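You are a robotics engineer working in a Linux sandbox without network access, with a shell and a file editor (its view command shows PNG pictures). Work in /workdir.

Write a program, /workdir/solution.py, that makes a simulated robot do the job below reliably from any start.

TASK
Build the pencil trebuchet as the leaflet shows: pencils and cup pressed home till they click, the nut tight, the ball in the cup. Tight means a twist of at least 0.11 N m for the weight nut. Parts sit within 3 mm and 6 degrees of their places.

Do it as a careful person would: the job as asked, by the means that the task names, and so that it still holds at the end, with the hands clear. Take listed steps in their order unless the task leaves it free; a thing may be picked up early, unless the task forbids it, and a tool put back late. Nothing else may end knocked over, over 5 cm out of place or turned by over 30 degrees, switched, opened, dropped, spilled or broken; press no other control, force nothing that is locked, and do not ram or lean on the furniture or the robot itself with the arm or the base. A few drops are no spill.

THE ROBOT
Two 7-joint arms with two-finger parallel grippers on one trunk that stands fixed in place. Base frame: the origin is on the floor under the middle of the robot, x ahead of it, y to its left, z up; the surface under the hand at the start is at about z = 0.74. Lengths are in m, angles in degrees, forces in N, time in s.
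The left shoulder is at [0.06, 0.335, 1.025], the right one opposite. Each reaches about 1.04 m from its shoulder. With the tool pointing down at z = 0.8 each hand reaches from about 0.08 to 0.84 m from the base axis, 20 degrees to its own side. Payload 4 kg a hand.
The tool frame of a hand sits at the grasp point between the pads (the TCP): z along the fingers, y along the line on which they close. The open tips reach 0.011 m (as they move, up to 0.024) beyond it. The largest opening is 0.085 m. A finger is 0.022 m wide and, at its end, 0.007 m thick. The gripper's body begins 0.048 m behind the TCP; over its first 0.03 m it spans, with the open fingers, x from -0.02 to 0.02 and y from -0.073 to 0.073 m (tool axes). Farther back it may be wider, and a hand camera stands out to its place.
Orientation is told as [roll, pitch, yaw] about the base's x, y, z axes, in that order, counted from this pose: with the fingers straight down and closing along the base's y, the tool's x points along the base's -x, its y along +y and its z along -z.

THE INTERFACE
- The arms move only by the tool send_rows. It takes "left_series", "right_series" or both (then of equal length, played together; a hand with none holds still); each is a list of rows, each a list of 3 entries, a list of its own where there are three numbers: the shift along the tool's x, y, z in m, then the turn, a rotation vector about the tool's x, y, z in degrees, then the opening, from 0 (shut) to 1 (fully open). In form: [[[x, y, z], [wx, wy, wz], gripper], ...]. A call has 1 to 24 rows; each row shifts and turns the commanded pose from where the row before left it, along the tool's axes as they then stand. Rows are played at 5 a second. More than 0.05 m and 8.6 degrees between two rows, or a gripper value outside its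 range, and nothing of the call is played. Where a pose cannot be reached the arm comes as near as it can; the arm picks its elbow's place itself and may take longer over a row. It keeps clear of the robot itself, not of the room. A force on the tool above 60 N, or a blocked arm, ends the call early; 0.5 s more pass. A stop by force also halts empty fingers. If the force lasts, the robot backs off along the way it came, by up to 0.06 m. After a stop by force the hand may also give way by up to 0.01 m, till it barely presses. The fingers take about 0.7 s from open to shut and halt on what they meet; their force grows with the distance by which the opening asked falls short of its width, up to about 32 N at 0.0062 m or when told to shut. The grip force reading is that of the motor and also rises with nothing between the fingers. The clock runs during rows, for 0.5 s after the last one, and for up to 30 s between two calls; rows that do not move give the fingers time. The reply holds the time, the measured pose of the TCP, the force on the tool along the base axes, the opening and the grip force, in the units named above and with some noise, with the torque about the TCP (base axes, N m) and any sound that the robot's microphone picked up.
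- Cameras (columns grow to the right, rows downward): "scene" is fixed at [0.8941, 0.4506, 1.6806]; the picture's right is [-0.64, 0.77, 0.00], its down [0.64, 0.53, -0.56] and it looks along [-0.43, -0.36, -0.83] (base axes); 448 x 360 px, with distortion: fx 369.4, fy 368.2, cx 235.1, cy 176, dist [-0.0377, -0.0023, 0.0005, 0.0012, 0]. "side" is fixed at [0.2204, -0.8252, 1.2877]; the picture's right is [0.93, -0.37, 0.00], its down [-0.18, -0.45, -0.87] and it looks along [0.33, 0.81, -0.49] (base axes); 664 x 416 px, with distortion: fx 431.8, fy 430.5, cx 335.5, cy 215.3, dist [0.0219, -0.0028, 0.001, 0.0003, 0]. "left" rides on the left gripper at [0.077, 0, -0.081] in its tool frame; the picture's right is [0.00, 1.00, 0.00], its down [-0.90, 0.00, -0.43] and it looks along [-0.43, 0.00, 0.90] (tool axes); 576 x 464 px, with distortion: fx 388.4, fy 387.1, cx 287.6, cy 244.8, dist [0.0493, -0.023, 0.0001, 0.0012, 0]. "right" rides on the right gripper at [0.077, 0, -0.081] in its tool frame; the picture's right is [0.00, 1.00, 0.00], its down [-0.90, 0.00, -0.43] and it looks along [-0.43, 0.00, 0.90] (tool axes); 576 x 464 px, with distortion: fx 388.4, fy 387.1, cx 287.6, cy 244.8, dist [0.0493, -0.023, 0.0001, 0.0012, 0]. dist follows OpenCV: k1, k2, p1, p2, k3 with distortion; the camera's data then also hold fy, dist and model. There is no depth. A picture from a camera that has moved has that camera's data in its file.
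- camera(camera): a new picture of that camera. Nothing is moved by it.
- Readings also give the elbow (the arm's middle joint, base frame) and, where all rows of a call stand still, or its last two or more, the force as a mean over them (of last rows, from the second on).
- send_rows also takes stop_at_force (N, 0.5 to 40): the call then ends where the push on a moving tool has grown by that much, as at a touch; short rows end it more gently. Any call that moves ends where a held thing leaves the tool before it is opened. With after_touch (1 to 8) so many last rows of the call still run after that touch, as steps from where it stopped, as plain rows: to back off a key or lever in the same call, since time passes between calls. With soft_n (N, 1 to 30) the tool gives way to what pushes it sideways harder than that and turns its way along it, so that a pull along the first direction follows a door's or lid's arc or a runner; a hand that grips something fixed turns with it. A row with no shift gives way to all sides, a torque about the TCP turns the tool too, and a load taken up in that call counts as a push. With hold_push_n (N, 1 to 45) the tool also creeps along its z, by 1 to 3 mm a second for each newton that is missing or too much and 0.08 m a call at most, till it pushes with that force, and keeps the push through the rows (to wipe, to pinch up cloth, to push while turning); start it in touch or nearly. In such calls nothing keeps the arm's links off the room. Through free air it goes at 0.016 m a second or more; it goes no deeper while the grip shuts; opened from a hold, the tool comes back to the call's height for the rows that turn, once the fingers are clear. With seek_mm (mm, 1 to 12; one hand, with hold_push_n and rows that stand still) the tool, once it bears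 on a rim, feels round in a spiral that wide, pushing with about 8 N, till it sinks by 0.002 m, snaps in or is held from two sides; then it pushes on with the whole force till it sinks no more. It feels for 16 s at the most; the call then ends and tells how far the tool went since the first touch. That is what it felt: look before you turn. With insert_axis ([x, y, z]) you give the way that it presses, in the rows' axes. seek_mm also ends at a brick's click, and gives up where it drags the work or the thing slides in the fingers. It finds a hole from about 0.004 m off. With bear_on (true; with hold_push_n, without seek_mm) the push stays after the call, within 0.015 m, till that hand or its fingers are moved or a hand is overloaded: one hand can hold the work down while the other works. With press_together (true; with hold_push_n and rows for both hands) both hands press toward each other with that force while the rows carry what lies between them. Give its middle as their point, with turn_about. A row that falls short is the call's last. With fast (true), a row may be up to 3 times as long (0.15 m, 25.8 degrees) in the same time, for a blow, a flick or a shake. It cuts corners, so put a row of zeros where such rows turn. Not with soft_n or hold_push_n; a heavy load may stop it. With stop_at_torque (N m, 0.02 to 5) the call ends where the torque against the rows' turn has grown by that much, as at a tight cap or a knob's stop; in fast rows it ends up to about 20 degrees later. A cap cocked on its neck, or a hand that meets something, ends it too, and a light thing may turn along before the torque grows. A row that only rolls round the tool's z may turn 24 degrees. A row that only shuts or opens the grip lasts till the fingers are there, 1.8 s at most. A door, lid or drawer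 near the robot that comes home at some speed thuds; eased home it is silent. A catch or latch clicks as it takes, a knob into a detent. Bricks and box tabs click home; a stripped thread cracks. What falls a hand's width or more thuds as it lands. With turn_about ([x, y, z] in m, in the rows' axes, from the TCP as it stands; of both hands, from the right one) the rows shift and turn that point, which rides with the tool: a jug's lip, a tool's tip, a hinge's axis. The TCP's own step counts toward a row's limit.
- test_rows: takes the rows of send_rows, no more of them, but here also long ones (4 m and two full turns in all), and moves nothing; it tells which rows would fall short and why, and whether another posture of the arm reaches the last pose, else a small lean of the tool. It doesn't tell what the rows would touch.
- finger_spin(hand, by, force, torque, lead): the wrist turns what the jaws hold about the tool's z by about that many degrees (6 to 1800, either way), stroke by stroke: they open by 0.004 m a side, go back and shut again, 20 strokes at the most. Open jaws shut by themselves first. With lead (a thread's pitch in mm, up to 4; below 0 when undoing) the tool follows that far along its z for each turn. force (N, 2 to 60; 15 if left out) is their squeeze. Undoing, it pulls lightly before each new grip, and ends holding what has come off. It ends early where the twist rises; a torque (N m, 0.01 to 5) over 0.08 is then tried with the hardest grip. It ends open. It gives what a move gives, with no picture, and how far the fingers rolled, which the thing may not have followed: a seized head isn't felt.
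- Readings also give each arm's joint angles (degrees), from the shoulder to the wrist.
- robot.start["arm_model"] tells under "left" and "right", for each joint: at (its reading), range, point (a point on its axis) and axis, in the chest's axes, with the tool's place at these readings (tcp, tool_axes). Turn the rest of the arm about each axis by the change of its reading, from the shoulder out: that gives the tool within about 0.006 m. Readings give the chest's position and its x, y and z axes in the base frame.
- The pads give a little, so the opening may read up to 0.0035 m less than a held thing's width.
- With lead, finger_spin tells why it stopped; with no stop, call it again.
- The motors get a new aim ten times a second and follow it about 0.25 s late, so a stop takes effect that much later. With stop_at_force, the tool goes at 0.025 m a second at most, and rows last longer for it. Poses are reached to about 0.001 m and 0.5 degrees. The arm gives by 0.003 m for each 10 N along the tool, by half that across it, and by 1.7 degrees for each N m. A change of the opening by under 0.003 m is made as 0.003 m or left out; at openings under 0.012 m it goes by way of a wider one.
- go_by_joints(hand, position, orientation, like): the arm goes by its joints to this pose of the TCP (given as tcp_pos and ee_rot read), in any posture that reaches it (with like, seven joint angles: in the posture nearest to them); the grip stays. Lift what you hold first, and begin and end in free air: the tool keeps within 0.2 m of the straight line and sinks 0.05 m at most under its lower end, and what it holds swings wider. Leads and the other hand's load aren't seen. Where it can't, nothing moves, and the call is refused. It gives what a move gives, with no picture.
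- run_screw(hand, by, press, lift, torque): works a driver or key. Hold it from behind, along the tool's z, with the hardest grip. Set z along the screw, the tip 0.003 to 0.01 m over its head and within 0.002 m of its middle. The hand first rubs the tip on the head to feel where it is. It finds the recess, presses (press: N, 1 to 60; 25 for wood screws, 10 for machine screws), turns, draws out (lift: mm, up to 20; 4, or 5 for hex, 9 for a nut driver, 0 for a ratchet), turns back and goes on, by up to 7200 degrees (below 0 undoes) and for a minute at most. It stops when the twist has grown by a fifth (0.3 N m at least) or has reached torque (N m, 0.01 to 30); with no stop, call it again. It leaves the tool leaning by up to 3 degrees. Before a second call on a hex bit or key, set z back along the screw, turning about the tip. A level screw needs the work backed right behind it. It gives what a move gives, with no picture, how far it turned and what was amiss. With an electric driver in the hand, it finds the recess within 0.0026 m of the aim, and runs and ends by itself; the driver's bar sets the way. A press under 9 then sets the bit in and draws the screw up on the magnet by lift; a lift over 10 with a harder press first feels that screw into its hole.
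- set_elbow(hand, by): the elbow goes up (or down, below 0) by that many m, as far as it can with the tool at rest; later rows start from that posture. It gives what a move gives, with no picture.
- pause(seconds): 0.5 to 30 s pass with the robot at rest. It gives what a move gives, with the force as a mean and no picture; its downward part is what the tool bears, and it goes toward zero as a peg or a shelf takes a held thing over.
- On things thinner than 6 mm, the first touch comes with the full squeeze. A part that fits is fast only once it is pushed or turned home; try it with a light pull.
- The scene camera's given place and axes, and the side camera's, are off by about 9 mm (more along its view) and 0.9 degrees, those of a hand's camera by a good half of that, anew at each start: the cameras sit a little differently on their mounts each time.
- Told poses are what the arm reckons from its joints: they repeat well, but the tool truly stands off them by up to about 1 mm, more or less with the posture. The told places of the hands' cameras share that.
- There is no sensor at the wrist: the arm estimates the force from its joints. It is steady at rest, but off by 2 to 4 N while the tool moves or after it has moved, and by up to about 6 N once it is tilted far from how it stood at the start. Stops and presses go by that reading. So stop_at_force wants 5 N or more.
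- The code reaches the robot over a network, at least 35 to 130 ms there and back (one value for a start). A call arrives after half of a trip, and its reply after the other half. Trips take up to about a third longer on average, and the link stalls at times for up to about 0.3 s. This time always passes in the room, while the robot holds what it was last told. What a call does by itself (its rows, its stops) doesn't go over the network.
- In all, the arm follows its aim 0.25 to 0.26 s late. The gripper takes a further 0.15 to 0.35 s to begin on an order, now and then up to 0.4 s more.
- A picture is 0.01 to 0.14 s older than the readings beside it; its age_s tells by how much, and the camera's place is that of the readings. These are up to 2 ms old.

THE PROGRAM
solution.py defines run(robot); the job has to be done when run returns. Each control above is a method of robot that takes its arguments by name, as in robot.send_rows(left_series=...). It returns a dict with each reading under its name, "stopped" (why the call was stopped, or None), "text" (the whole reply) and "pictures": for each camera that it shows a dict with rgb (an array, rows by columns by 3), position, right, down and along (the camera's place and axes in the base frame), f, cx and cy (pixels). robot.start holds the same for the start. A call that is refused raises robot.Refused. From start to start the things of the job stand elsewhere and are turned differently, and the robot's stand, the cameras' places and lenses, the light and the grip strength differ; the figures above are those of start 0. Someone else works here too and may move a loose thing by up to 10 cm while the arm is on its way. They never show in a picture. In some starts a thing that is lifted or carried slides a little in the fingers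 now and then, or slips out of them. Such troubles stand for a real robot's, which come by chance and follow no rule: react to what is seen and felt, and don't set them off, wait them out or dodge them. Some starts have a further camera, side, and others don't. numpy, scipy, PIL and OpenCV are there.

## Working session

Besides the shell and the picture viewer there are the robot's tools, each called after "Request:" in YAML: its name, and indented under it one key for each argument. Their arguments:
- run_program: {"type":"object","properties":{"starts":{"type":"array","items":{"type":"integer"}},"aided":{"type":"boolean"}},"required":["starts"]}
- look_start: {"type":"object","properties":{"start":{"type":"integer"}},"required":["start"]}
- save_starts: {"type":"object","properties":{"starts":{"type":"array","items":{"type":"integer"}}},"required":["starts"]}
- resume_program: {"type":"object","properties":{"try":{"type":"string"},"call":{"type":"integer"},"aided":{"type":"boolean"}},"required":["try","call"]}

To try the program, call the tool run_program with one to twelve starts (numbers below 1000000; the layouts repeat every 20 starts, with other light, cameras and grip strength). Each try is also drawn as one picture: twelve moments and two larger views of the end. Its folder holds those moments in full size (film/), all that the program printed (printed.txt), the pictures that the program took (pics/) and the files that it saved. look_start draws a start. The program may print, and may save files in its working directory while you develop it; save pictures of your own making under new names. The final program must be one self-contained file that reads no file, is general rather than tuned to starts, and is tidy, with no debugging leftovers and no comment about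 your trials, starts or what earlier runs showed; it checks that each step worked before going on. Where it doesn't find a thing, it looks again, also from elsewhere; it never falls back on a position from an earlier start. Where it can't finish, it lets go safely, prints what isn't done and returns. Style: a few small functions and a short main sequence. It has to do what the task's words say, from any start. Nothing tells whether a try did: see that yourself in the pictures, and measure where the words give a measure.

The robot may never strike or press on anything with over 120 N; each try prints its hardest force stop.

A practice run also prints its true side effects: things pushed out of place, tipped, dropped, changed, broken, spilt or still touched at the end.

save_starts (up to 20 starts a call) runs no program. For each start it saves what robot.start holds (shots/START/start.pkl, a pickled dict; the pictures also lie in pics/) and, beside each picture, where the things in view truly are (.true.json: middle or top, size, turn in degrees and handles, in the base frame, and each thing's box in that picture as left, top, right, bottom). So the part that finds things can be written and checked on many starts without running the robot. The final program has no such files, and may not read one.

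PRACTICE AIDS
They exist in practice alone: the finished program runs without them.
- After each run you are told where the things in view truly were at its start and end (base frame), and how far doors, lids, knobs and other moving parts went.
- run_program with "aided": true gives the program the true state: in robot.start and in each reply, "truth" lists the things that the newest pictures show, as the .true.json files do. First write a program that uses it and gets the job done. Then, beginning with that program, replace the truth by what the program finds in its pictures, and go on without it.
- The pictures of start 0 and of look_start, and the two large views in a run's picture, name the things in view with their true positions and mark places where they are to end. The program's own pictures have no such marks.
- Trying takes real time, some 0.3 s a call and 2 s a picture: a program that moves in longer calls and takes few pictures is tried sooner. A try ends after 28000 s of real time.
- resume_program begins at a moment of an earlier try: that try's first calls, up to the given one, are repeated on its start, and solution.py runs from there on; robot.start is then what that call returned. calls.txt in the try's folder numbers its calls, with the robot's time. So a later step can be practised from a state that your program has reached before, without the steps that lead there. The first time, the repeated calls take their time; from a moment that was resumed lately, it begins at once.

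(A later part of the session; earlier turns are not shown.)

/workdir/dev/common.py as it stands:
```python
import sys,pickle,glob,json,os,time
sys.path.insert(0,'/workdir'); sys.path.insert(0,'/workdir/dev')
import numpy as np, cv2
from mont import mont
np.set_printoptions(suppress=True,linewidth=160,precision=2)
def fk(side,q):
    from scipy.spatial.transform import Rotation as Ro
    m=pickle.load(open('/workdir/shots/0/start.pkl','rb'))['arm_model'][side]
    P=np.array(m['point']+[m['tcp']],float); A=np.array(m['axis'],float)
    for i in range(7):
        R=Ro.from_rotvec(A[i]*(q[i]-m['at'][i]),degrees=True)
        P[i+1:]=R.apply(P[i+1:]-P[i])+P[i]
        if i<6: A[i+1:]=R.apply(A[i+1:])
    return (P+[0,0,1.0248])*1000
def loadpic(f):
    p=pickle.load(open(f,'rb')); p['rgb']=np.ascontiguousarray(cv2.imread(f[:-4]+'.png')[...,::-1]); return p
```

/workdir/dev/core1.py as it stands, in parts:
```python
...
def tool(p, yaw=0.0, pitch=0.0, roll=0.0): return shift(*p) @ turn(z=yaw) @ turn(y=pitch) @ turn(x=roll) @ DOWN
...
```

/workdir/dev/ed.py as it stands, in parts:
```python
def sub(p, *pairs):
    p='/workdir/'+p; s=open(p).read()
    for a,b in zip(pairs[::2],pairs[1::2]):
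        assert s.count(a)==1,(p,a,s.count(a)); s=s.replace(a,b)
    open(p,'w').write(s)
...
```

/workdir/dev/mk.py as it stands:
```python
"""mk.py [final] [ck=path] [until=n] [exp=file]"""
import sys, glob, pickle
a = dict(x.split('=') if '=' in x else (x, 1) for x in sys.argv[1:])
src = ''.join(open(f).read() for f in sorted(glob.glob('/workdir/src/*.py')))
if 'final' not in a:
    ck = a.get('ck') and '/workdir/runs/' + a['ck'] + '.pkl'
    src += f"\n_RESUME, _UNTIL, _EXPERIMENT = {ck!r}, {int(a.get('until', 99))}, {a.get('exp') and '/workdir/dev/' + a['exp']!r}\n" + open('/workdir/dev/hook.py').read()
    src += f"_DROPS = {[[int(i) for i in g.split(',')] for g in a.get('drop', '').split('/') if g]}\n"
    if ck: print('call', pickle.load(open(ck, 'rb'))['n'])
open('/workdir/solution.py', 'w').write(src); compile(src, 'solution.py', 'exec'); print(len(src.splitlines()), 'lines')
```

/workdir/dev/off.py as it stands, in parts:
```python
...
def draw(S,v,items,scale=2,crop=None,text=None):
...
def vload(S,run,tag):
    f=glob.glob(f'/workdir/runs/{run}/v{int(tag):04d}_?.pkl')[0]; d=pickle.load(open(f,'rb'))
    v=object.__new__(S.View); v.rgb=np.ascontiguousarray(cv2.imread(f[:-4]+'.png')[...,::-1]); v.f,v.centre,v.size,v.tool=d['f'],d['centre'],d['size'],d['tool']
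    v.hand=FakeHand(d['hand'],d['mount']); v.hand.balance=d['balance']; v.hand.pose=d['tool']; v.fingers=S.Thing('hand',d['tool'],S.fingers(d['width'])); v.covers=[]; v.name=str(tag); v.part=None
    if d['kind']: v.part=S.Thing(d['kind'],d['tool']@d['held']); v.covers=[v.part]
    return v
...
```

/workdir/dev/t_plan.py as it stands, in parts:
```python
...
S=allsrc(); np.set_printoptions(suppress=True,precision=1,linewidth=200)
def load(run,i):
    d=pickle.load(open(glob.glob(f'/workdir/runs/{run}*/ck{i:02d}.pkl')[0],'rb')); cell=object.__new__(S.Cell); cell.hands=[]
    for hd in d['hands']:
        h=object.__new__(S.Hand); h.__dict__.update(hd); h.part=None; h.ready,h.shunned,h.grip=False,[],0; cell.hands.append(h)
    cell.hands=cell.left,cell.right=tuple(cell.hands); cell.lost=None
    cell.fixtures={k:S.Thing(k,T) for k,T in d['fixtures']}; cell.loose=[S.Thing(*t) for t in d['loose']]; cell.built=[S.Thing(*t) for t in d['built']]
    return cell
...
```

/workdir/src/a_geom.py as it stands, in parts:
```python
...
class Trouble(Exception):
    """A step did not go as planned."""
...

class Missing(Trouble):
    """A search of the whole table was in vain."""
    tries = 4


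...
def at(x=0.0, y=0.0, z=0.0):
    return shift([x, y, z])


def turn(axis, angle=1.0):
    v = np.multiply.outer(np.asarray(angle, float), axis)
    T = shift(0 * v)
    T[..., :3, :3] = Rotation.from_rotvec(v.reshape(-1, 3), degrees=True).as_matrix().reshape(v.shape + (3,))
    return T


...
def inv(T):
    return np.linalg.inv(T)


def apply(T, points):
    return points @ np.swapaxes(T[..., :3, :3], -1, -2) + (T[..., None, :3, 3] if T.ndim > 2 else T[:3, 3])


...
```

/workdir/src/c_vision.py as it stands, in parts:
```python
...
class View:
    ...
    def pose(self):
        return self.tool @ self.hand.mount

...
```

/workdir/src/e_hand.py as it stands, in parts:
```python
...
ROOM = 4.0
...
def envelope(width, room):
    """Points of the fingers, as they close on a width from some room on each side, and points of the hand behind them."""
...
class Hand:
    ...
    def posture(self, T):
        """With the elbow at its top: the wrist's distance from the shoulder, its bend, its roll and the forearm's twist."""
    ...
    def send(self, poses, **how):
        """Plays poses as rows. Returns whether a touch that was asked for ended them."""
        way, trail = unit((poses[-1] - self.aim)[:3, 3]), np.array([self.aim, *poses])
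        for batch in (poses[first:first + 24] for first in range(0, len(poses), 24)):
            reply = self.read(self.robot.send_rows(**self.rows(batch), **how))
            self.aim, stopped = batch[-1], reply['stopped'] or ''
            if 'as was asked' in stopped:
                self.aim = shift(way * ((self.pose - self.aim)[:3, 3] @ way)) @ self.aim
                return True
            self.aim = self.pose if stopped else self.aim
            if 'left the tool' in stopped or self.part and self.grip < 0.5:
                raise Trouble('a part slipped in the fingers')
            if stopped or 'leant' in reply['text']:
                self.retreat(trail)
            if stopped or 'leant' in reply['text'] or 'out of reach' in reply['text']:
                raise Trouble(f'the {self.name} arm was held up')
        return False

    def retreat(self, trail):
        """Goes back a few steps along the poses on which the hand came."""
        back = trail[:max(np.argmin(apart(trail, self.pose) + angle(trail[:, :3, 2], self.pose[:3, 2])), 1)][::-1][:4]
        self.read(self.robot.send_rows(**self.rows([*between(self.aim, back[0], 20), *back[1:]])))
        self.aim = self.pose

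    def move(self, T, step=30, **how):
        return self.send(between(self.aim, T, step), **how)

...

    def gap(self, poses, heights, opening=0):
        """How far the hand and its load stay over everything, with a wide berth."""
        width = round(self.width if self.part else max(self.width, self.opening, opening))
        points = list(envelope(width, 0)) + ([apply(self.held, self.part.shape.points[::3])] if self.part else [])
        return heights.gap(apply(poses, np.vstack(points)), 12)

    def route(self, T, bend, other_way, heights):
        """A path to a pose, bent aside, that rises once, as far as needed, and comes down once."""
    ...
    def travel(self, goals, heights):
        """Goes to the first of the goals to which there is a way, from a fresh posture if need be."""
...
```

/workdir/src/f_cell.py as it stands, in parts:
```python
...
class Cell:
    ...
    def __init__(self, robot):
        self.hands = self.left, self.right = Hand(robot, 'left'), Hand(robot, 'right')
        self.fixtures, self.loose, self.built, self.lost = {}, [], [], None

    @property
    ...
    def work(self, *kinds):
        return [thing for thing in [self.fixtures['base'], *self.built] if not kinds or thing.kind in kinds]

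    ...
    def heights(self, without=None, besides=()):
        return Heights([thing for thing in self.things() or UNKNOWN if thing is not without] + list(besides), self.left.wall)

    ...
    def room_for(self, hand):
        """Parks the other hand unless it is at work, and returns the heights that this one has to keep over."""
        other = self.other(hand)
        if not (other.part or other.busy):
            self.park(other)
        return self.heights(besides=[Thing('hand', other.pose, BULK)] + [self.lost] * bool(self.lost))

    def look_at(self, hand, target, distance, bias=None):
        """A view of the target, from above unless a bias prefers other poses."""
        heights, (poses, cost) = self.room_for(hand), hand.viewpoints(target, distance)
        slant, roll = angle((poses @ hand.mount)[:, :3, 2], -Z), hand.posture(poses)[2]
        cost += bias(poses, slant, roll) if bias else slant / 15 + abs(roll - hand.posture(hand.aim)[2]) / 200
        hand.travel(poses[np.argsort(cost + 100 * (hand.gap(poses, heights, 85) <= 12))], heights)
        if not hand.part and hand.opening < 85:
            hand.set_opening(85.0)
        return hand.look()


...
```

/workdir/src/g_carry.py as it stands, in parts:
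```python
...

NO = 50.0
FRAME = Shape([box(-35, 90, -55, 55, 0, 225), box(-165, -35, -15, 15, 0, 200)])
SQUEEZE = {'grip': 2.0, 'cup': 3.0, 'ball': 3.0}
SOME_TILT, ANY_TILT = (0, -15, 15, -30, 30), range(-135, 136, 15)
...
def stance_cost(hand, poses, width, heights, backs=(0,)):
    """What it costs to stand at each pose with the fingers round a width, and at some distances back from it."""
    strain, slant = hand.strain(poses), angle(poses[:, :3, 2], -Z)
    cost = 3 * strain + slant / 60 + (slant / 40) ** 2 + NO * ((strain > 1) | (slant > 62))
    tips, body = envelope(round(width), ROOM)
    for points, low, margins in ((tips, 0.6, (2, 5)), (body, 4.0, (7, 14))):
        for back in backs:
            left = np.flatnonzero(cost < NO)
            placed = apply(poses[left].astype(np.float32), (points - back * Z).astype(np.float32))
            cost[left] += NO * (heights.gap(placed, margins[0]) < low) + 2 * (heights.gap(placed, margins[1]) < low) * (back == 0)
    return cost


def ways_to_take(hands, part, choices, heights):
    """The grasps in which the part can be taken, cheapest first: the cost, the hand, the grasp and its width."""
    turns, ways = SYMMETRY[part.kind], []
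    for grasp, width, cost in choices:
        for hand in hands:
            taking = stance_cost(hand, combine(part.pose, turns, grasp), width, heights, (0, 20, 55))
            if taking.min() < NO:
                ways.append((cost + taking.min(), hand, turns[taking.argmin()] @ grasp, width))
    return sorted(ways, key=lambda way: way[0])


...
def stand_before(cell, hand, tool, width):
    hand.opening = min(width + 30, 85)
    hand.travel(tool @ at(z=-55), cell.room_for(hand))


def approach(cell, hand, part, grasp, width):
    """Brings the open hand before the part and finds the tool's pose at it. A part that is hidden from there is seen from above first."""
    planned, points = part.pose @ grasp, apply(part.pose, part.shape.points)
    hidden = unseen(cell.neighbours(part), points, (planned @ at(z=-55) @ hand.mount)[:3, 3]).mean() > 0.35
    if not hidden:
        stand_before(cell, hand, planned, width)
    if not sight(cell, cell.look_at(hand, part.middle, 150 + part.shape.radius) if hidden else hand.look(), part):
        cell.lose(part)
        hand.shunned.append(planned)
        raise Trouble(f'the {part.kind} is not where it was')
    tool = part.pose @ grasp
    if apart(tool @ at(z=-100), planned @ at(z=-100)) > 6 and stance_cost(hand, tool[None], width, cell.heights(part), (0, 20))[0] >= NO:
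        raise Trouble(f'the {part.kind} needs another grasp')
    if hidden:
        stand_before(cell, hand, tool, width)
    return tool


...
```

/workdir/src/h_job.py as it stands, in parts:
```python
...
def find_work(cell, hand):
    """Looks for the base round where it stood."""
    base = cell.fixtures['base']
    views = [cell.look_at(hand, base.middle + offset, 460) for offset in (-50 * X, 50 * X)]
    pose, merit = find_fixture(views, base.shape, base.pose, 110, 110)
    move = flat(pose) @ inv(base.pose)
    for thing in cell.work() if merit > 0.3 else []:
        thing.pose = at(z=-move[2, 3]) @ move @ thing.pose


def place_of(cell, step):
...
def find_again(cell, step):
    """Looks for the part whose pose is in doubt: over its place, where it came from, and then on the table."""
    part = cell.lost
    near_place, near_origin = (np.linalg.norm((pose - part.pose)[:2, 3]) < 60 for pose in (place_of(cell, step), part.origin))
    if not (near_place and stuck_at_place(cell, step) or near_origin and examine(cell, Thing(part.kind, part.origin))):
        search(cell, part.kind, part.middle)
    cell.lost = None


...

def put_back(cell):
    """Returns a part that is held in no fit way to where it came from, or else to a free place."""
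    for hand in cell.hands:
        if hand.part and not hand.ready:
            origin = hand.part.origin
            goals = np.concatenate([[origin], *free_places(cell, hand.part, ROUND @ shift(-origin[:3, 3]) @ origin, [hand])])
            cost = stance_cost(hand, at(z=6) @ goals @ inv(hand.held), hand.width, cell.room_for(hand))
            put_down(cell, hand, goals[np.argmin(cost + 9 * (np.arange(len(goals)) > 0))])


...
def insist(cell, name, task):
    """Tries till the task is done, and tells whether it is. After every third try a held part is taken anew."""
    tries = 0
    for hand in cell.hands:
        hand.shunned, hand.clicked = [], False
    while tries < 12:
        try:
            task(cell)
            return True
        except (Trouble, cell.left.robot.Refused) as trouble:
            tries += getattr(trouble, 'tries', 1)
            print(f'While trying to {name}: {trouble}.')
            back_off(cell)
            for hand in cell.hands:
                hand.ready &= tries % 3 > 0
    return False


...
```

```bash
cd /workdir; grep -n -E "loose|=====|TROUBLE|drops" runs/046_start1004/log.txt | cut -c1-330 | head -40; sed -n 1,40p dev/t_plan.py; cat dev/off.py
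```

```text
1:[0] ===== step -1 find the parts cpu 1
2:[0] drops [1, 2, 5]
44:[118] ===== step 0 fit the pencil cpu 62
45:[118] loose base [415.3 72.4 751.5] t0; left tray [382.7 348.2 757.1] t0; right tray [400.4 -203.3 751.6] t0; leaflet [689.9 47.6 872.8] t0; pencil [501. 275.1 837.1] t0; pencil [498.8 327. 837.1] t0; pencil [496.6 379. 837.1] t0; pencil [494.4 430.9 837.1] t0; brace [314.5 375.3 762.3] t0; brace [369.5 377.6 762.3] t0; prop 
73:[148] ===== step 1 fit the pencil cpu 65
83:[160] TROUBLE dropped on purpose
85:[161] TROUBLE a part slipped in the fingers
87:[162] TROUBLE a part slipped in the fingers
89:[163] TROUBLE a part slipped in the fingers
91:[164] TROUBLE a part slipped in the fingers
93:[165] TROUBLE a part slipped in the fingers
134:[219] ===== step 2 fit the pencil cpu 104
146:[233] TROUBLE dropped on purpose
148:[234] TROUBLE a part slipped in the fingers
150:[235] TROUBLE a part slipped in the fingers
152:[236] TROUBLE a part slipped in the fingers
154:[237] TROUBLE a part slipped in the fingers
156:[238] TROUBLE a part slipped in the fingers
169:[263] TROUBLE the pencil is not where it was
181:[285] TROUBLE the pencil is not where it was
183:[287] TROUBLE a part slipped in the fingers
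200:[315] TROUBLE the fingers met something on their way in
221:[357] TROUBLE the right arm was held up
224:[360] TROUBLE the right arm was held up
227:[363] TROUBLE the right arm was held up
230:[366] TROUBLE the right arm was held up
233:[369] TROUBLE the right arm was held up
236:[372] TROUBLE the right arm was held up
239:[375] TROUBLE the right arm was held up
"""t_plan.py run ck : plan for the step offline"""
from off import *
import sys,time
S=allsrc(); np.set_printoptions(suppress=True,precision=1,linewidth=200)
def load(run,i):
    d=pickle.load(open(glob.glob(f'/workdir/runs/{run}*/ck{i:02d}.pkl')[0],'rb')); cell=object.__new__(S.Cell); cell.hands=[]
    for hd in d['hands']:
        h=object.__new__(S.Hand); h.__dict__.update(hd); h.part=None; h.ready,h.shunned,h.grip=False,[],0; cell.hands.append(h)
    cell.hands=cell.left,cell.right=tuple(cell.hands); cell.lost=None
    cell.fixtures={k:S.Thing(k,T) for k,T in d['fixtures']}; cell.loose=[S.Thing(*t) for t in d['loose']]; cell.built=[S.Thing(*t) for t in d['built']]
    return cell
def slant(T): return round(float(S.angle(T[:3,2],-S.Z)))
def pick(cell,hand,part,grasp,width):
    T=part.pose@grasp; cell.loose.remove(part); hand.part,hand.held,hand.width=part,S.inv(grasp),width
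    out.append(f"{hand.name[0]}{slant(T)}({hand.strain(T):.1f})" + (f"@{part.middle[:2].round()}" if slant(T)>20 or hand.strain(T)>.6 else ''))
def put_down(cell,hand,goal):
    T=goal@S.inv(hand.held); p=hand.part; p.pose=goal; hand.part=None; cell.loose.append(p); out.append(f">{slant(T)}({hand.strain(T):.1f}){p.middle[:2].round()}t{S.angle(goal[:3,2],S.Z):.0f}")
S.pick,S.put_down=pick,put_down; S.Cell.room_for=lambda c,h:c.heights()
def nosearch(*a): raise S.Trouble('missing')
S.search=nosearch
def play(cell,i0):
    global out
    for step in S.STEPS[i0:]:
        out=[]; t=time.time()
        try:
            h=S.fetch(cell,step); g=S.best_turn(cell,h,S.at(z=step.short)@S.place_of(cell,step)); T=g@S.inv(h.held); out.append(f">>{slant(T)}({h.strain(T):.1f})"); h.part=None
            odd=len(out)>2 or '@' in out[0] or h.strain(T)>.6
        except S.Trouble as e: out.append('!!! '+str(e)); odd=True
        cell.built.append(S.Thing(step.kind,S.place_of(cell,step)))
        if odd: print('  ',step.kind,*out,f'{time.time()-t:.0f}s')
    arm=cell.work('arm')[0]; w=S.ways_to_take(cell.hands,arm,S.grasps(S.HOLDS['arm'],(0,-15,15)),cell.heights(arm)); print('   centre',[(round(c,1),h.name,g[:3,3].round().tolist()) for c,h,g,_ in w[:1]])
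if __name__=='__main__':
    for run in sys.argv[1:]: print(run); play(load(run,0),0)
from common import *
import types
def build(*names):
    m=types.ModuleType('S'); src=''.join(open(f'/workdir/src/{n}.py').read() for n in names)
    open('/tmp/S_%d.py'%os.getpid(),'w').write(src); exec(compile(src,'/tmp/S_%d.py'%os.getpid(),'exec'),m.__dict__); return m
class FakeHand:
    def __init__(s,name,mount): s.name=name; s.mount=mount
def views(S,run,tag='',hands=None,mm=1):
    M=S.at(77,0,-81)@S.turn(S.Y,-25.4)@S.turn(S.Z,90)
    hands=hands or {n:FakeHand(n,M) for n in('left','right')}; V=[]
    for f in sorted(glob.glob(f'/workdir/runs/{run}/{tag}*.pkl')):
        if not os.path.exists(f[:-4]+'.png'): continue
        p=loadpic(f); h=hands[p['hand']]; h.pose=p['pose'].copy(); h.pose[:3,3]*=mm; h.width=p['width']*mm; v=S.View(p,h); v.name=os.path.basename(f)[:-4]; V.append(v)
    return V,hands
def draw(S,v,items,scale=2,crop=None,text=None):
    im=cv2.resize(v.rgb[...,::-1],None,fx=scale,fy=scale,interpolation=cv2.INTER_CUBIC); al=[]
    for sh,T,*name in items:
        _,uv,_=v.outline(sh,T); al.append(uv)
        for p in (uv+.5)*scale-.5: cv2.circle(im,tuple(np.round(p*16).astype(int)),10,(255,0,255),-1,cv2.LINE_AA,4)
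        if name and len(uv): cv2.putText(im,name[0],tuple((uv.max(0)*scale).astype(int)),0,0.45,(0,0,255),1)
    if crop:
        al=np.concatenate(al); c=((al.min(0)+al.max(0))/2*scale).astype(int) if len(al) else np.array([0,0])
        im=cv2.copyMakeBorder(im,crop,crop,crop,crop,0)[c[1]+crop//2:c[1]+crop//2+crop,c[0]+crop//2:c[0]+crop//2+crop].copy()
    if text: cv2.putText(im,text,(3,14),0,0.5,(0,255,255),1)
    return im
def truth(run): return pickle.load(open(f'/workdir/runs/{run}/truth.pkl','rb'))
def dims(S,name,build,d0,sets,ps=(3,3,1,.3,.3,2),ds=1.0,reaches=(8,6,4,3,2,2,2),crop=200,scale=3):
    """sets: list of (T, views); shared dimensions"""
    keys=list(d0); cache={}; n=len(sets)
    sets=[(S.refine(V,build(**d0),T,ps,reaches[:4])[0],V) for T,V in sets]
    def model(x):
        k=tuple(x[6*n:])
        if k not in cache: cache[k]=build(**{k:d0[k]+x[6*n+i] for i,k in enumerate(keys)})
        return [(v,cache[k],S.shift(T[:3,3])@S.nudge(x[6*j:6*j+6])@S.shift(-T[:3,3])@T) for j,(T,V) in enumerate(sets) for v in V]
    from scipy.spatial import cKDTree
    sg=np.array(list(ps)*n+list(np.broadcast_to(ds,len(keys))),float); x=np.zeros(len(sg)); E=np.eye(len(sg))
    for reach in list(reaches[2:])+[2,2]:
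        M=[]
        for v,sh,T in model(x*sg):
            P,uv,nn,w=v.match(sh,T,reach); M.append((cKDTree(sh.edges[:,0]).query(P)[1],uv,nn,w,len(sh.edges)))
        w0=np.concatenate([m[3] for m in M])
        def res(x): return np.concatenate([np.sum((v.project(S.apply(T,sh.edges[np.minimum(m[0],len(sh.edges)-1),0]))-m[1])*m[2],1) for (v,sh,T),m in zip(model(x*sg),M)])
        r=res(x); J=np.stack([(res(x+1e-5*e)-r)/1e-5 for e in E],1); J[:,np.abs(J).max(0)>1e3]=0; dx=0*x
        for _ in range(6):
            w=.25*w0/(1+((r+J@dx)/(.3*reach))**2); dx=-np.linalg.solve(J.T*w@J+E,J.T*w@r+x)
        x+=dx
    q=np.mean(w0*np.exp(-(r+J@dx)**2)); x=x*sg
    print(name,'q',round(q,2),{k:round(float(d0[k]+x[6*n+i]),1) for i,k in enumerate(keys)},[(T[:3,3]+x[6*j:6*j+3]).round(1).tolist() for j,(T,V) in enumerate(sets)][:3])
    return [draw(S,v,[(sh,T)],scale,crop) for v,sh,T in model(x)]
def calviews(S,s,tag=''):
    M,W=pickle.load(open('/workdir/dev/fix.pkl','rb'))[s]
    return views(S,f'011_start{s}',tag,{n:FakeHand(n,m) for n,m in M.items()})[0],W
def allsrc(): return build(*[os.path.basename(f)[:-3] for f in sorted(glob.glob('/workdir/src/*.py'))])
def vload(S,run,tag):
    f=glob.glob(f'/workdir/runs/{run}/v{int(tag):04d}_?.pkl')[0]; d=pickle.load(open(f,'rb'))
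    v=object.__new__(S.View); v.rgb=np.ascontiguousarray(cv2.imread(f[:-4]+'.png')[...,::-1]); v.f,v.centre,v.size,v.tool=d['f'],d['centre'],d['size'],d['tool']
    v.hand=FakeHand(d['hand'],d['mount']); v.hand.balance=d['balance']; v.hand.pose=d['tool']; v.fingers=S.Thing('hand',d['tool'],S.fingers(d['width'])); v.covers=[]; v.name=str(tag); v.part=None
    if d['kind']: v.part=S.Thing(d['kind'],d['tool']@d['held']); v.covers=[v.part]
    return v
def ck(S,run,i):
    d=pickle.load(open(f'/workdir/runs/{run}/ck{i:02d}.pkl','rb'))
    return {k:S.Thing(k,T) for k,T in d['fixtures']},[S.Thing(*t) for t in d['loose']],[S.Thing(*t) for t in d['built']]
```

View /workdir/runs/046_start1004/v0285_r.png

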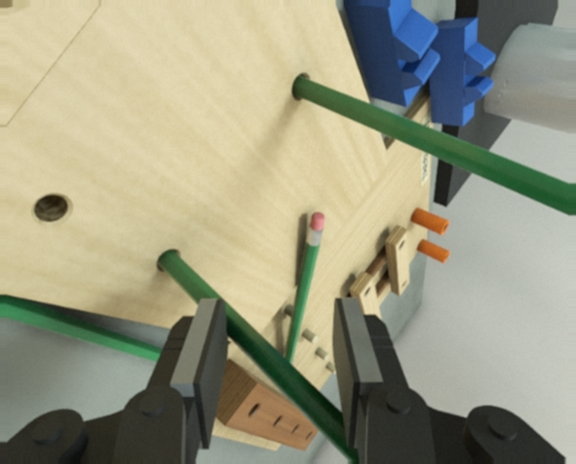

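```bash
cd /workdir/dev; cat > /tmp/a.py <<'E'
from t_plan import *
cell=load('046_start1004',2)
v=vload(S,'046_start1004',285)
print(v.tool[:3,3], cell.fixtures['base'].pose[:3,3])
for t in cell.built:
    print(S.apply(S.inv(v.tool)@t.pose, np.array([[0,0,z] for z in (15,60,100,140,174)])))
E
python3 /tmp/a.py 2>&1 || (cp /tmp/a.py a_tmp.py; python3 a_tmp.py; rm a_tmp.py)
```

```text
Traceback (most recent call last):
  File "/tmp/a.py", line 1, in <module>
    from t_plan import *
ModuleNotFoundError: No module named 't_plan'
[483.9 135.4 830.5] [415.1  72.2 761.1]
[[100.9  10.7  91.7]
 [ 92.9  43.9  62.3]
 [ 85.9  73.3  36.2]
 [ 78.8 102.7  10. ]
 [ 72.8 127.8 -12.2]]
[[ 59.  -43.   42.6]
 [ 51.   -9.8  13.2]
 [ 43.9  19.6 -13. ]
 [ 36.9  49.  -39.1]
 [ 30.8  74.1 -61.3]]
```

```bash
cd /workdir/dev; ls ../runs/046_start1004/v02*.png | tr '\n' ' ' | sed 's#../runs/046_start1004/##g'; cat > a_tmp.py <<'E'
from t_plan import *
cell=load('046_start1004',2)
ims=[]
for f in sorted(glob.glob('../runs/046_start1004/v02*.png'))[-12:]:
    n=int(os.path.basename(f)[1:5]); v=vload(S,'046_start1004',n)
    ims.append(draw(S,v,[(t.shape,t.pose) for t in cell.work()],1,text=str(n)))
cv2.imwrite('/tmp/m.png',cv2.resize(np.vstack([np.hstack(ims[i:i+4]) for i in (0,4,8)]),None,fx=.8,fy=.8))
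E
python3 a_tmp.py
```

```text
v0201_l.png v0219_l.png v0223_l.png v0246_l.png v0250_l.png v0254_l.png v0258_l.png v0263_l.png v0268_l.png v0272_l.png v0277_l.png v0285_r.png v0294_l.png v0298_l.png 
```

View /tmp/m.png

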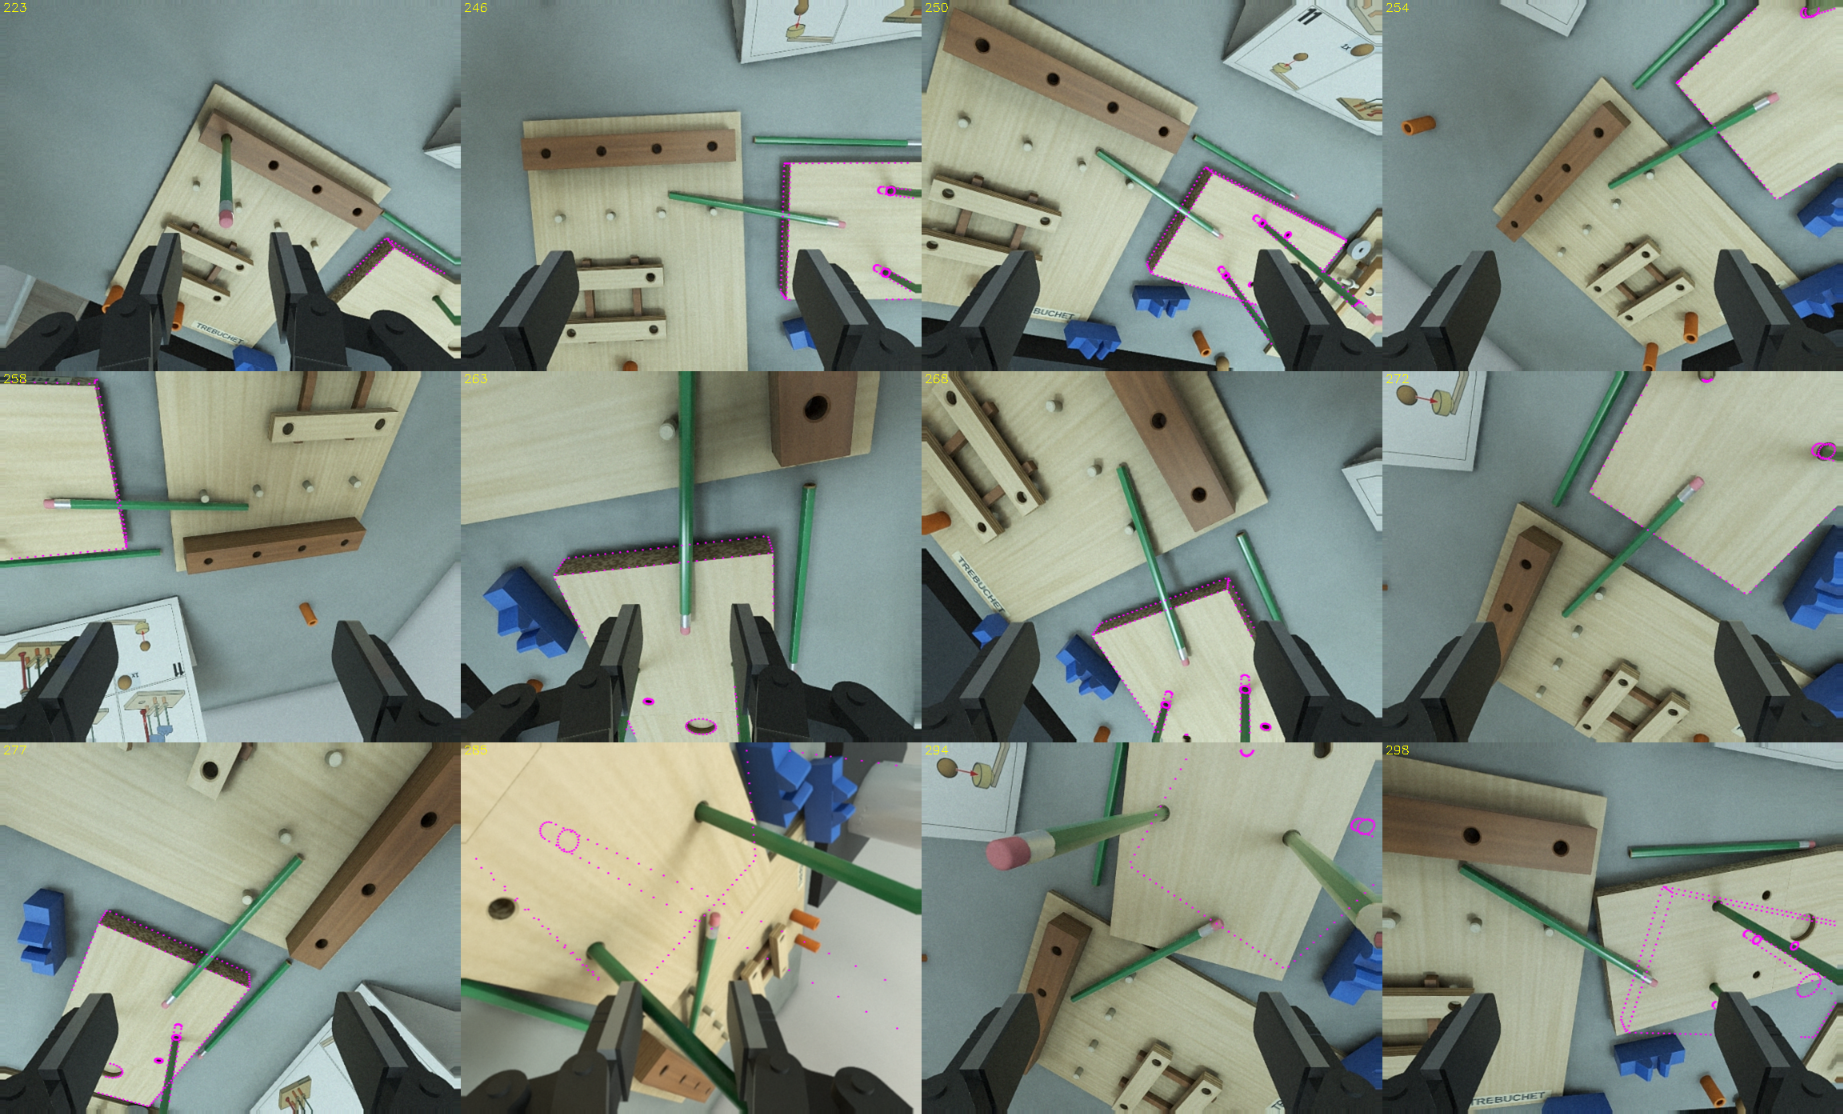

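```bash
cd /workdir/dev; cat > a_tmp.py <<'E'
from t_plan import *
cell=load('046_start1004',2)
v=vload(S,'046_start1004',285); h=cell.right
h.opening=37.2; h.width=84.6
h.aim=S.at(470,-400,1040)@S.turn(S.Z,180)@S.DOWN
T=v.tool
H=cell.heights()
short = abs(h.posture(T)[2] - h.posture(h.aim)[2]) < 180
print(h.width, cell.right.width)
for w in (84.6,37.2):
  h.width=w
  path=h.route(T,0*S.X,not short,H); print(len(path))
  for P in path[-14:]:
    out=[]
    for t in cell.built:
        q=S.apply(S.inv(P)@t.pose, np.array([[0,0,z] for z in np.arange(15,175,2)]))
        pts=np.vstack(S.envelope(37,0)); d=np.linalg.norm(q[:,None]-pts,axis=2); i=d.min(1).argmin(); out+= [d.min().round(),q[i].round()]
    print(P[:3,3].round(),*out)
E
python3 a_tmp.py; grep -E "^\[28[0-3]\]" ../runs/046_start1004/log.txt; sed -n 278,288p ../runs/046_start1004/calls.txt | cut -c1-200
```

```text
84.6 84.6
31
[480. -21. 892.] 127.0 [-108.   69.   94.] 99.0 [-98. -13.  70.]
[480.   2. 883.] 109.0 [-80.  80.  88.] 79.0 [-83.   4.  52.]
[481.  24. 874.] 94.0 [-51.  86.  82.] 55.0 [-61.  12.  45.]
[482.  46. 865.] 83.0 [-25.  95.  69.] 31.0 [-39.  18.  35.]
[482.  52. 890.] 81.0 [-18.  94.  68.] 25.0 [-33.  18.  34.]
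[482.  57. 915.] 80.0 [-9. 91. 70.] 19.0 [-28.  19.  31.]
[483.  91. 918.] 73.0 [35. 83. 62.] 1.0 [ 5. 19. 17.]
[483. 113. 909.] 77.0 [61. 79. 50.] 13.0 [24. 22.  1.]
[484. 135. 883.] 88.0 [87. 70. 39.] 27.0 [ 41.  31. -23.]
[484. 135. 883.] 88.0 [87. 70. 39.] 27.0 [ 41.  31. -23.]
[484. 135. 870.] 88.0 [87. 70. 39.] 22.0 [ 38.  45. -35.]
[484. 135. 857.] 88.0 [87. 70. 39.] 16.0 [ 36.  54. -44.]
[484. 135. 844.] 88.0 [ 75. 117.  -3.] 14.0 [ 33.  64. -52.]
[484. 135. 830.] 87.0 [ 75. 118.  -4.] 12.0 [ 32.  70. -58.]
34
[482.  46. 865.] 83.0 [-25.  95.  69.] 31.0 [-39.  18.  35.]
[482.  50. 891.] 82.0 [-20.  94.  69.] 27.0 [-35.  18.  35.]
[482.  54. 916.] 81.0 [-13.  91.  72.] 23.0 [-32.  19.  33.]
[482.  57. 941.] 83.0 [ 0. 76. 89.] 27.0 [-21.   8.  46.]
[483.  91. 943.] 77.0 [42. 67. 79.] 18.0 [11.  4. 33.]
[483. 113. 934.] 79.0 [66. 64. 65.] 23.0 [30.  5. 17.]
[484. 124. 921.] 82.0 [76. 67. 52.] 27.0 [37. 11.  3.]
[484. 135. 899.] 88.0 [87. 69. 40.] 29.0 [ 43.  23. -16.]
[484. 135. 899.] 88.0 [87. 69. 40.] 29.0 [ 43.  23. -16.]
[484. 135. 885.] 88.0 [87. 69. 40.] 27.0 [ 41.  30. -22.]
[484. 135. 872.] 88.0 [87. 69. 40.] 23.0 [ 38.  43. -34.]
[484. 135. 858.] 88.0 [87. 70. 39.] 17.0 [ 36.  53. -43.]
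[484. 135. 844.] 88.0 [ 75. 117.  -3.] 14.0 [ 33.  63. -52.]
[484. 135. 830.] 87.0 [ 75. 118.  -4.] 12.0 [ 32.  70. -58.]
[281] send r24 [481.3 60.8 915.1] r[38.4 -19.3 73.9] F[-0.7 -1.1 -1.3] w37.4 g0.1 q[31 56 18 57 -49 96 -110] | 
[282] send r8 [483.3 135.7 830.8] r[48.7 -10.3 59.5] F[-1.7 -4.1 1.8] w38.2 g0.8 | 
[283] set_ hand=right by=0.1 [483.9 135.4 830.6] r[48.4 -10.2 59.6] F[-1.3 -5.5 0.7] w34.3 g3.2 | right hand out of reach, approached as far as the arm can: row 1
278 475.1 s test_rows
279 479.4 s send_rows
280 479.6 s test_rows
281 485.8 s send_rows
282 488.7 s send_rows
283 489.6 s set_elbow
284 490.6 s pause
285 490.7 s camera
286 491.1 s test_rows
287 492.1 s send_rows
288 492.3 s test_rows
```

```bash
cd /workdir/dev; cat > a_tmp.py <<'E'
from ed import *
sub('src/a_geom.py','''class Missing(Trouble):''','''class Bump(Trouble):
    """An arm ran into something, which may have moved the work."""
    tries = 3


class Missing(Trouble):''')
sub('src/e_hand.py','''            if stopped or 'leant' in reply['text']:
                self.retreat(trail)
            if stopped or 'leant' in reply['text'] or 'out of reach' in reply['text']:
                raise Trouble(f'the {self.name} arm was held up')
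''','''            if stopped or 'leant' in reply['text']:
                self.retreat(trail)
                raise Bump(f'the {self.name} arm was held up')
            if 'out of reach' in reply['text']:
                raise Trouble(f'the {self.name} arm fell short')
''','''        """Goes back a few steps along the poses on which the hand came."""
''','''        """Goes back a few steps along the poses on which the hand came, and keeps away from where they led."""
        self.shunned, self.ready = self.shunned + [trail[-1]], False
''','''    def gap(self, poses, heights, opening=0):
        """How far the hand and its load stay over everything, with a wide berth."""
        width = round(self.width if self.part else max(self.width, self.opening, opening))
        points = list(envelope(width, 0)) + ([apply(self.held, self.part.shape.points[::3])] if self.part else [])
        return heights.gap(apply(poses, np.vstack(points)), 12)
''','''    def gap(self, poses, heights):
        """How far the hand and its load stay over everything, with a wide berth. Empty fingers may be at any opening."""
        if self.part:
            points = [*envelope(round(self.width), 0), apply(self.held, self.part.shape.points[::3])]
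        else:
            points = [*envelope(85, 0), envelope(42, 0)[0], envelope(0, 0)[0]]
        return heights.gap(apply(poses, np.vstack(points)), 12)
''')
sub('src/f_cell.py','hand.gap(poses, heights, 85)','hand.gap(poses, heights)',
'''        self.fixtures, self.loose, self.built, self.lost = {}, [], [], None
''','''        self.fixtures, self.loose, self.built, self.lost, self.bumped = {}, [], [], None, False
''')
sub('src/g_carry.py','''    tips, body = envelope(round(width), ROOM)
    for points, low, margins in ((tips, 0.6, (2, 5)), (body, 4.0, (7, 14))):
        for back in backs:
            left = np.flatnonzero(cost < NO)
''','''    for back in backs:
        tips, body = envelope(round(width), min(WIDE, (85 - round(width)) / 2) if back == STAND else ROOM)
        for points, low, margins in ((tips, 0.6, (2, 5)), (body, 4.0, (7, 14))):
            left = np.flatnonzero(cost < NO)
''','(0, 20, 55))','(0, 20, STAND))','''    hand.opening = min(width + 30, 85)
    hand.travel(tool @ at(z=-55), cell.room_for(hand))''','''    hand.opening = min(width + 2 * WIDE, 85)
    hand.travel(tool @ at(z=-STAND), cell.room_for(hand))''','(planned @ at(z=-55) @','(planned @ at(z=-STAND) @',
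'NO = 50.0\n','NO = 50.0\nSTAND, WIDE = 55, 15  # before a grasp the hand stands this far back, with this much room on each side of the part\n')
sub('src/h_job.py','''    put_back(cell)
    if cell.lost:
''','''    put_back(cell)
    if cell.bumped and not any(hand.part for hand in cell.hands):
        find_work(cell, cell.left)
    if cell.lost:
''','''        thing.pose = at(z=-move[2, 3]) @ move @ thing.pose
''','''        thing.pose = at(z=-move[2, 3]) @ move @ thing.pose
    cell.bumped = False
''','''            tries += getattr(trouble, 'tries', 1)
''','''            tries += getattr(trouble, 'tries', 1)
            cell.bumped |= isinstance(trouble, Bump)
''')
sub('dev/hook.py','cell.lost = None\n    cell.fix','cell.lost = None; cell.bumped = False\n    cell.fix')
E
python3 a_tmp.py; cat ed.py; time python3 t_plan.py 045_start1022 046_start1004 041_start87 041_start89 044_start1012
```

```text
def sub(p, *pairs):
    p='/workdir/'+p; s=open(p).read()
    for a,b in zip(pairs[::2],pairs[1::2]):
        assert s.count(a)==1,(p,a,s.count(a)); s=s.replace(a,b)
    open(p,'w').write(s)
def span(p, a, b, new):
    p='/workdir/'+p; s=open(p).read(); i=s.index(a); j=s.index(b,i) if b else len(s)
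    open(p,'w').write(s[:i]+new+s[j:])
045_start1022
   brace l0(0.8)@[334. 328.] >>0(0.0) 0s
   block l13(0.0) >15(0.0)[495. 490.]t90 l45(0.0)@[495. 490.] >45(0.3)[655. 490.]t0 l0(0.0) >>0(0.0) 15s
   weight r18(0.8)@[ 254. -426.] >>15(0.0) 0s
   cup r10(0.0) >0(0.0)[535. -90.]t0 l0(0.0) >>0(0.0) 1s
   centre [(np.float64(0.9), 'right', [22.0, 0.0, 19.0])]
046_start1004
   grip l15(0.6)@[263. 361.] >>15(0.0) 0s
   brace l0(0.9)@[315. 375.] >0(0.0)[412. 552.]t0 l0(0.0) >>0(0.0) 1s
   block r12(0.9)@[235. 219.] >>0(0.0) 0s
   nut r17(0.7)@[ 256. -247.] >>0(0.0) 0s
   cup r2(0.2) >0(0.0)[532. -48.]t0 l0(0.0) >>0(0.0) 1s
   centre [(np.float64(0.9), 'right', [22.0, 0.0, 19.0])]
041_start87
   nut r0(0.6)@[ 735. -178.] >>0(0.0) 0s
   cup r14(0.0) >15(0.0)[410. -97.]t0 l0(0.0) >>0(0.0) 1s
   centre [(np.float64(0.9), 'right', [22.0, 0.0, 19.0])]
041_start89
   centre [(np.float64(0.9), 'right', [22.0, 0.0, 19.0])]
044_start1012
   cup r2(0.2) >0(0.0)[363.  24.]t0 l0(0.0) >>0(0.0) 1s
   centre [(np.float64(0.9), 'right', [22.0, 0.0, 19.0])]
real	0m46.326s
user	0m45.364s
sys	0m1.075s
```

```bash
cd /workdir/dev; sed -i 's/cell.lost=None$/cell.lost=None; cell.bumped=False/' t_plan.py; python3 mk.py
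```

```text
1662 lines
```

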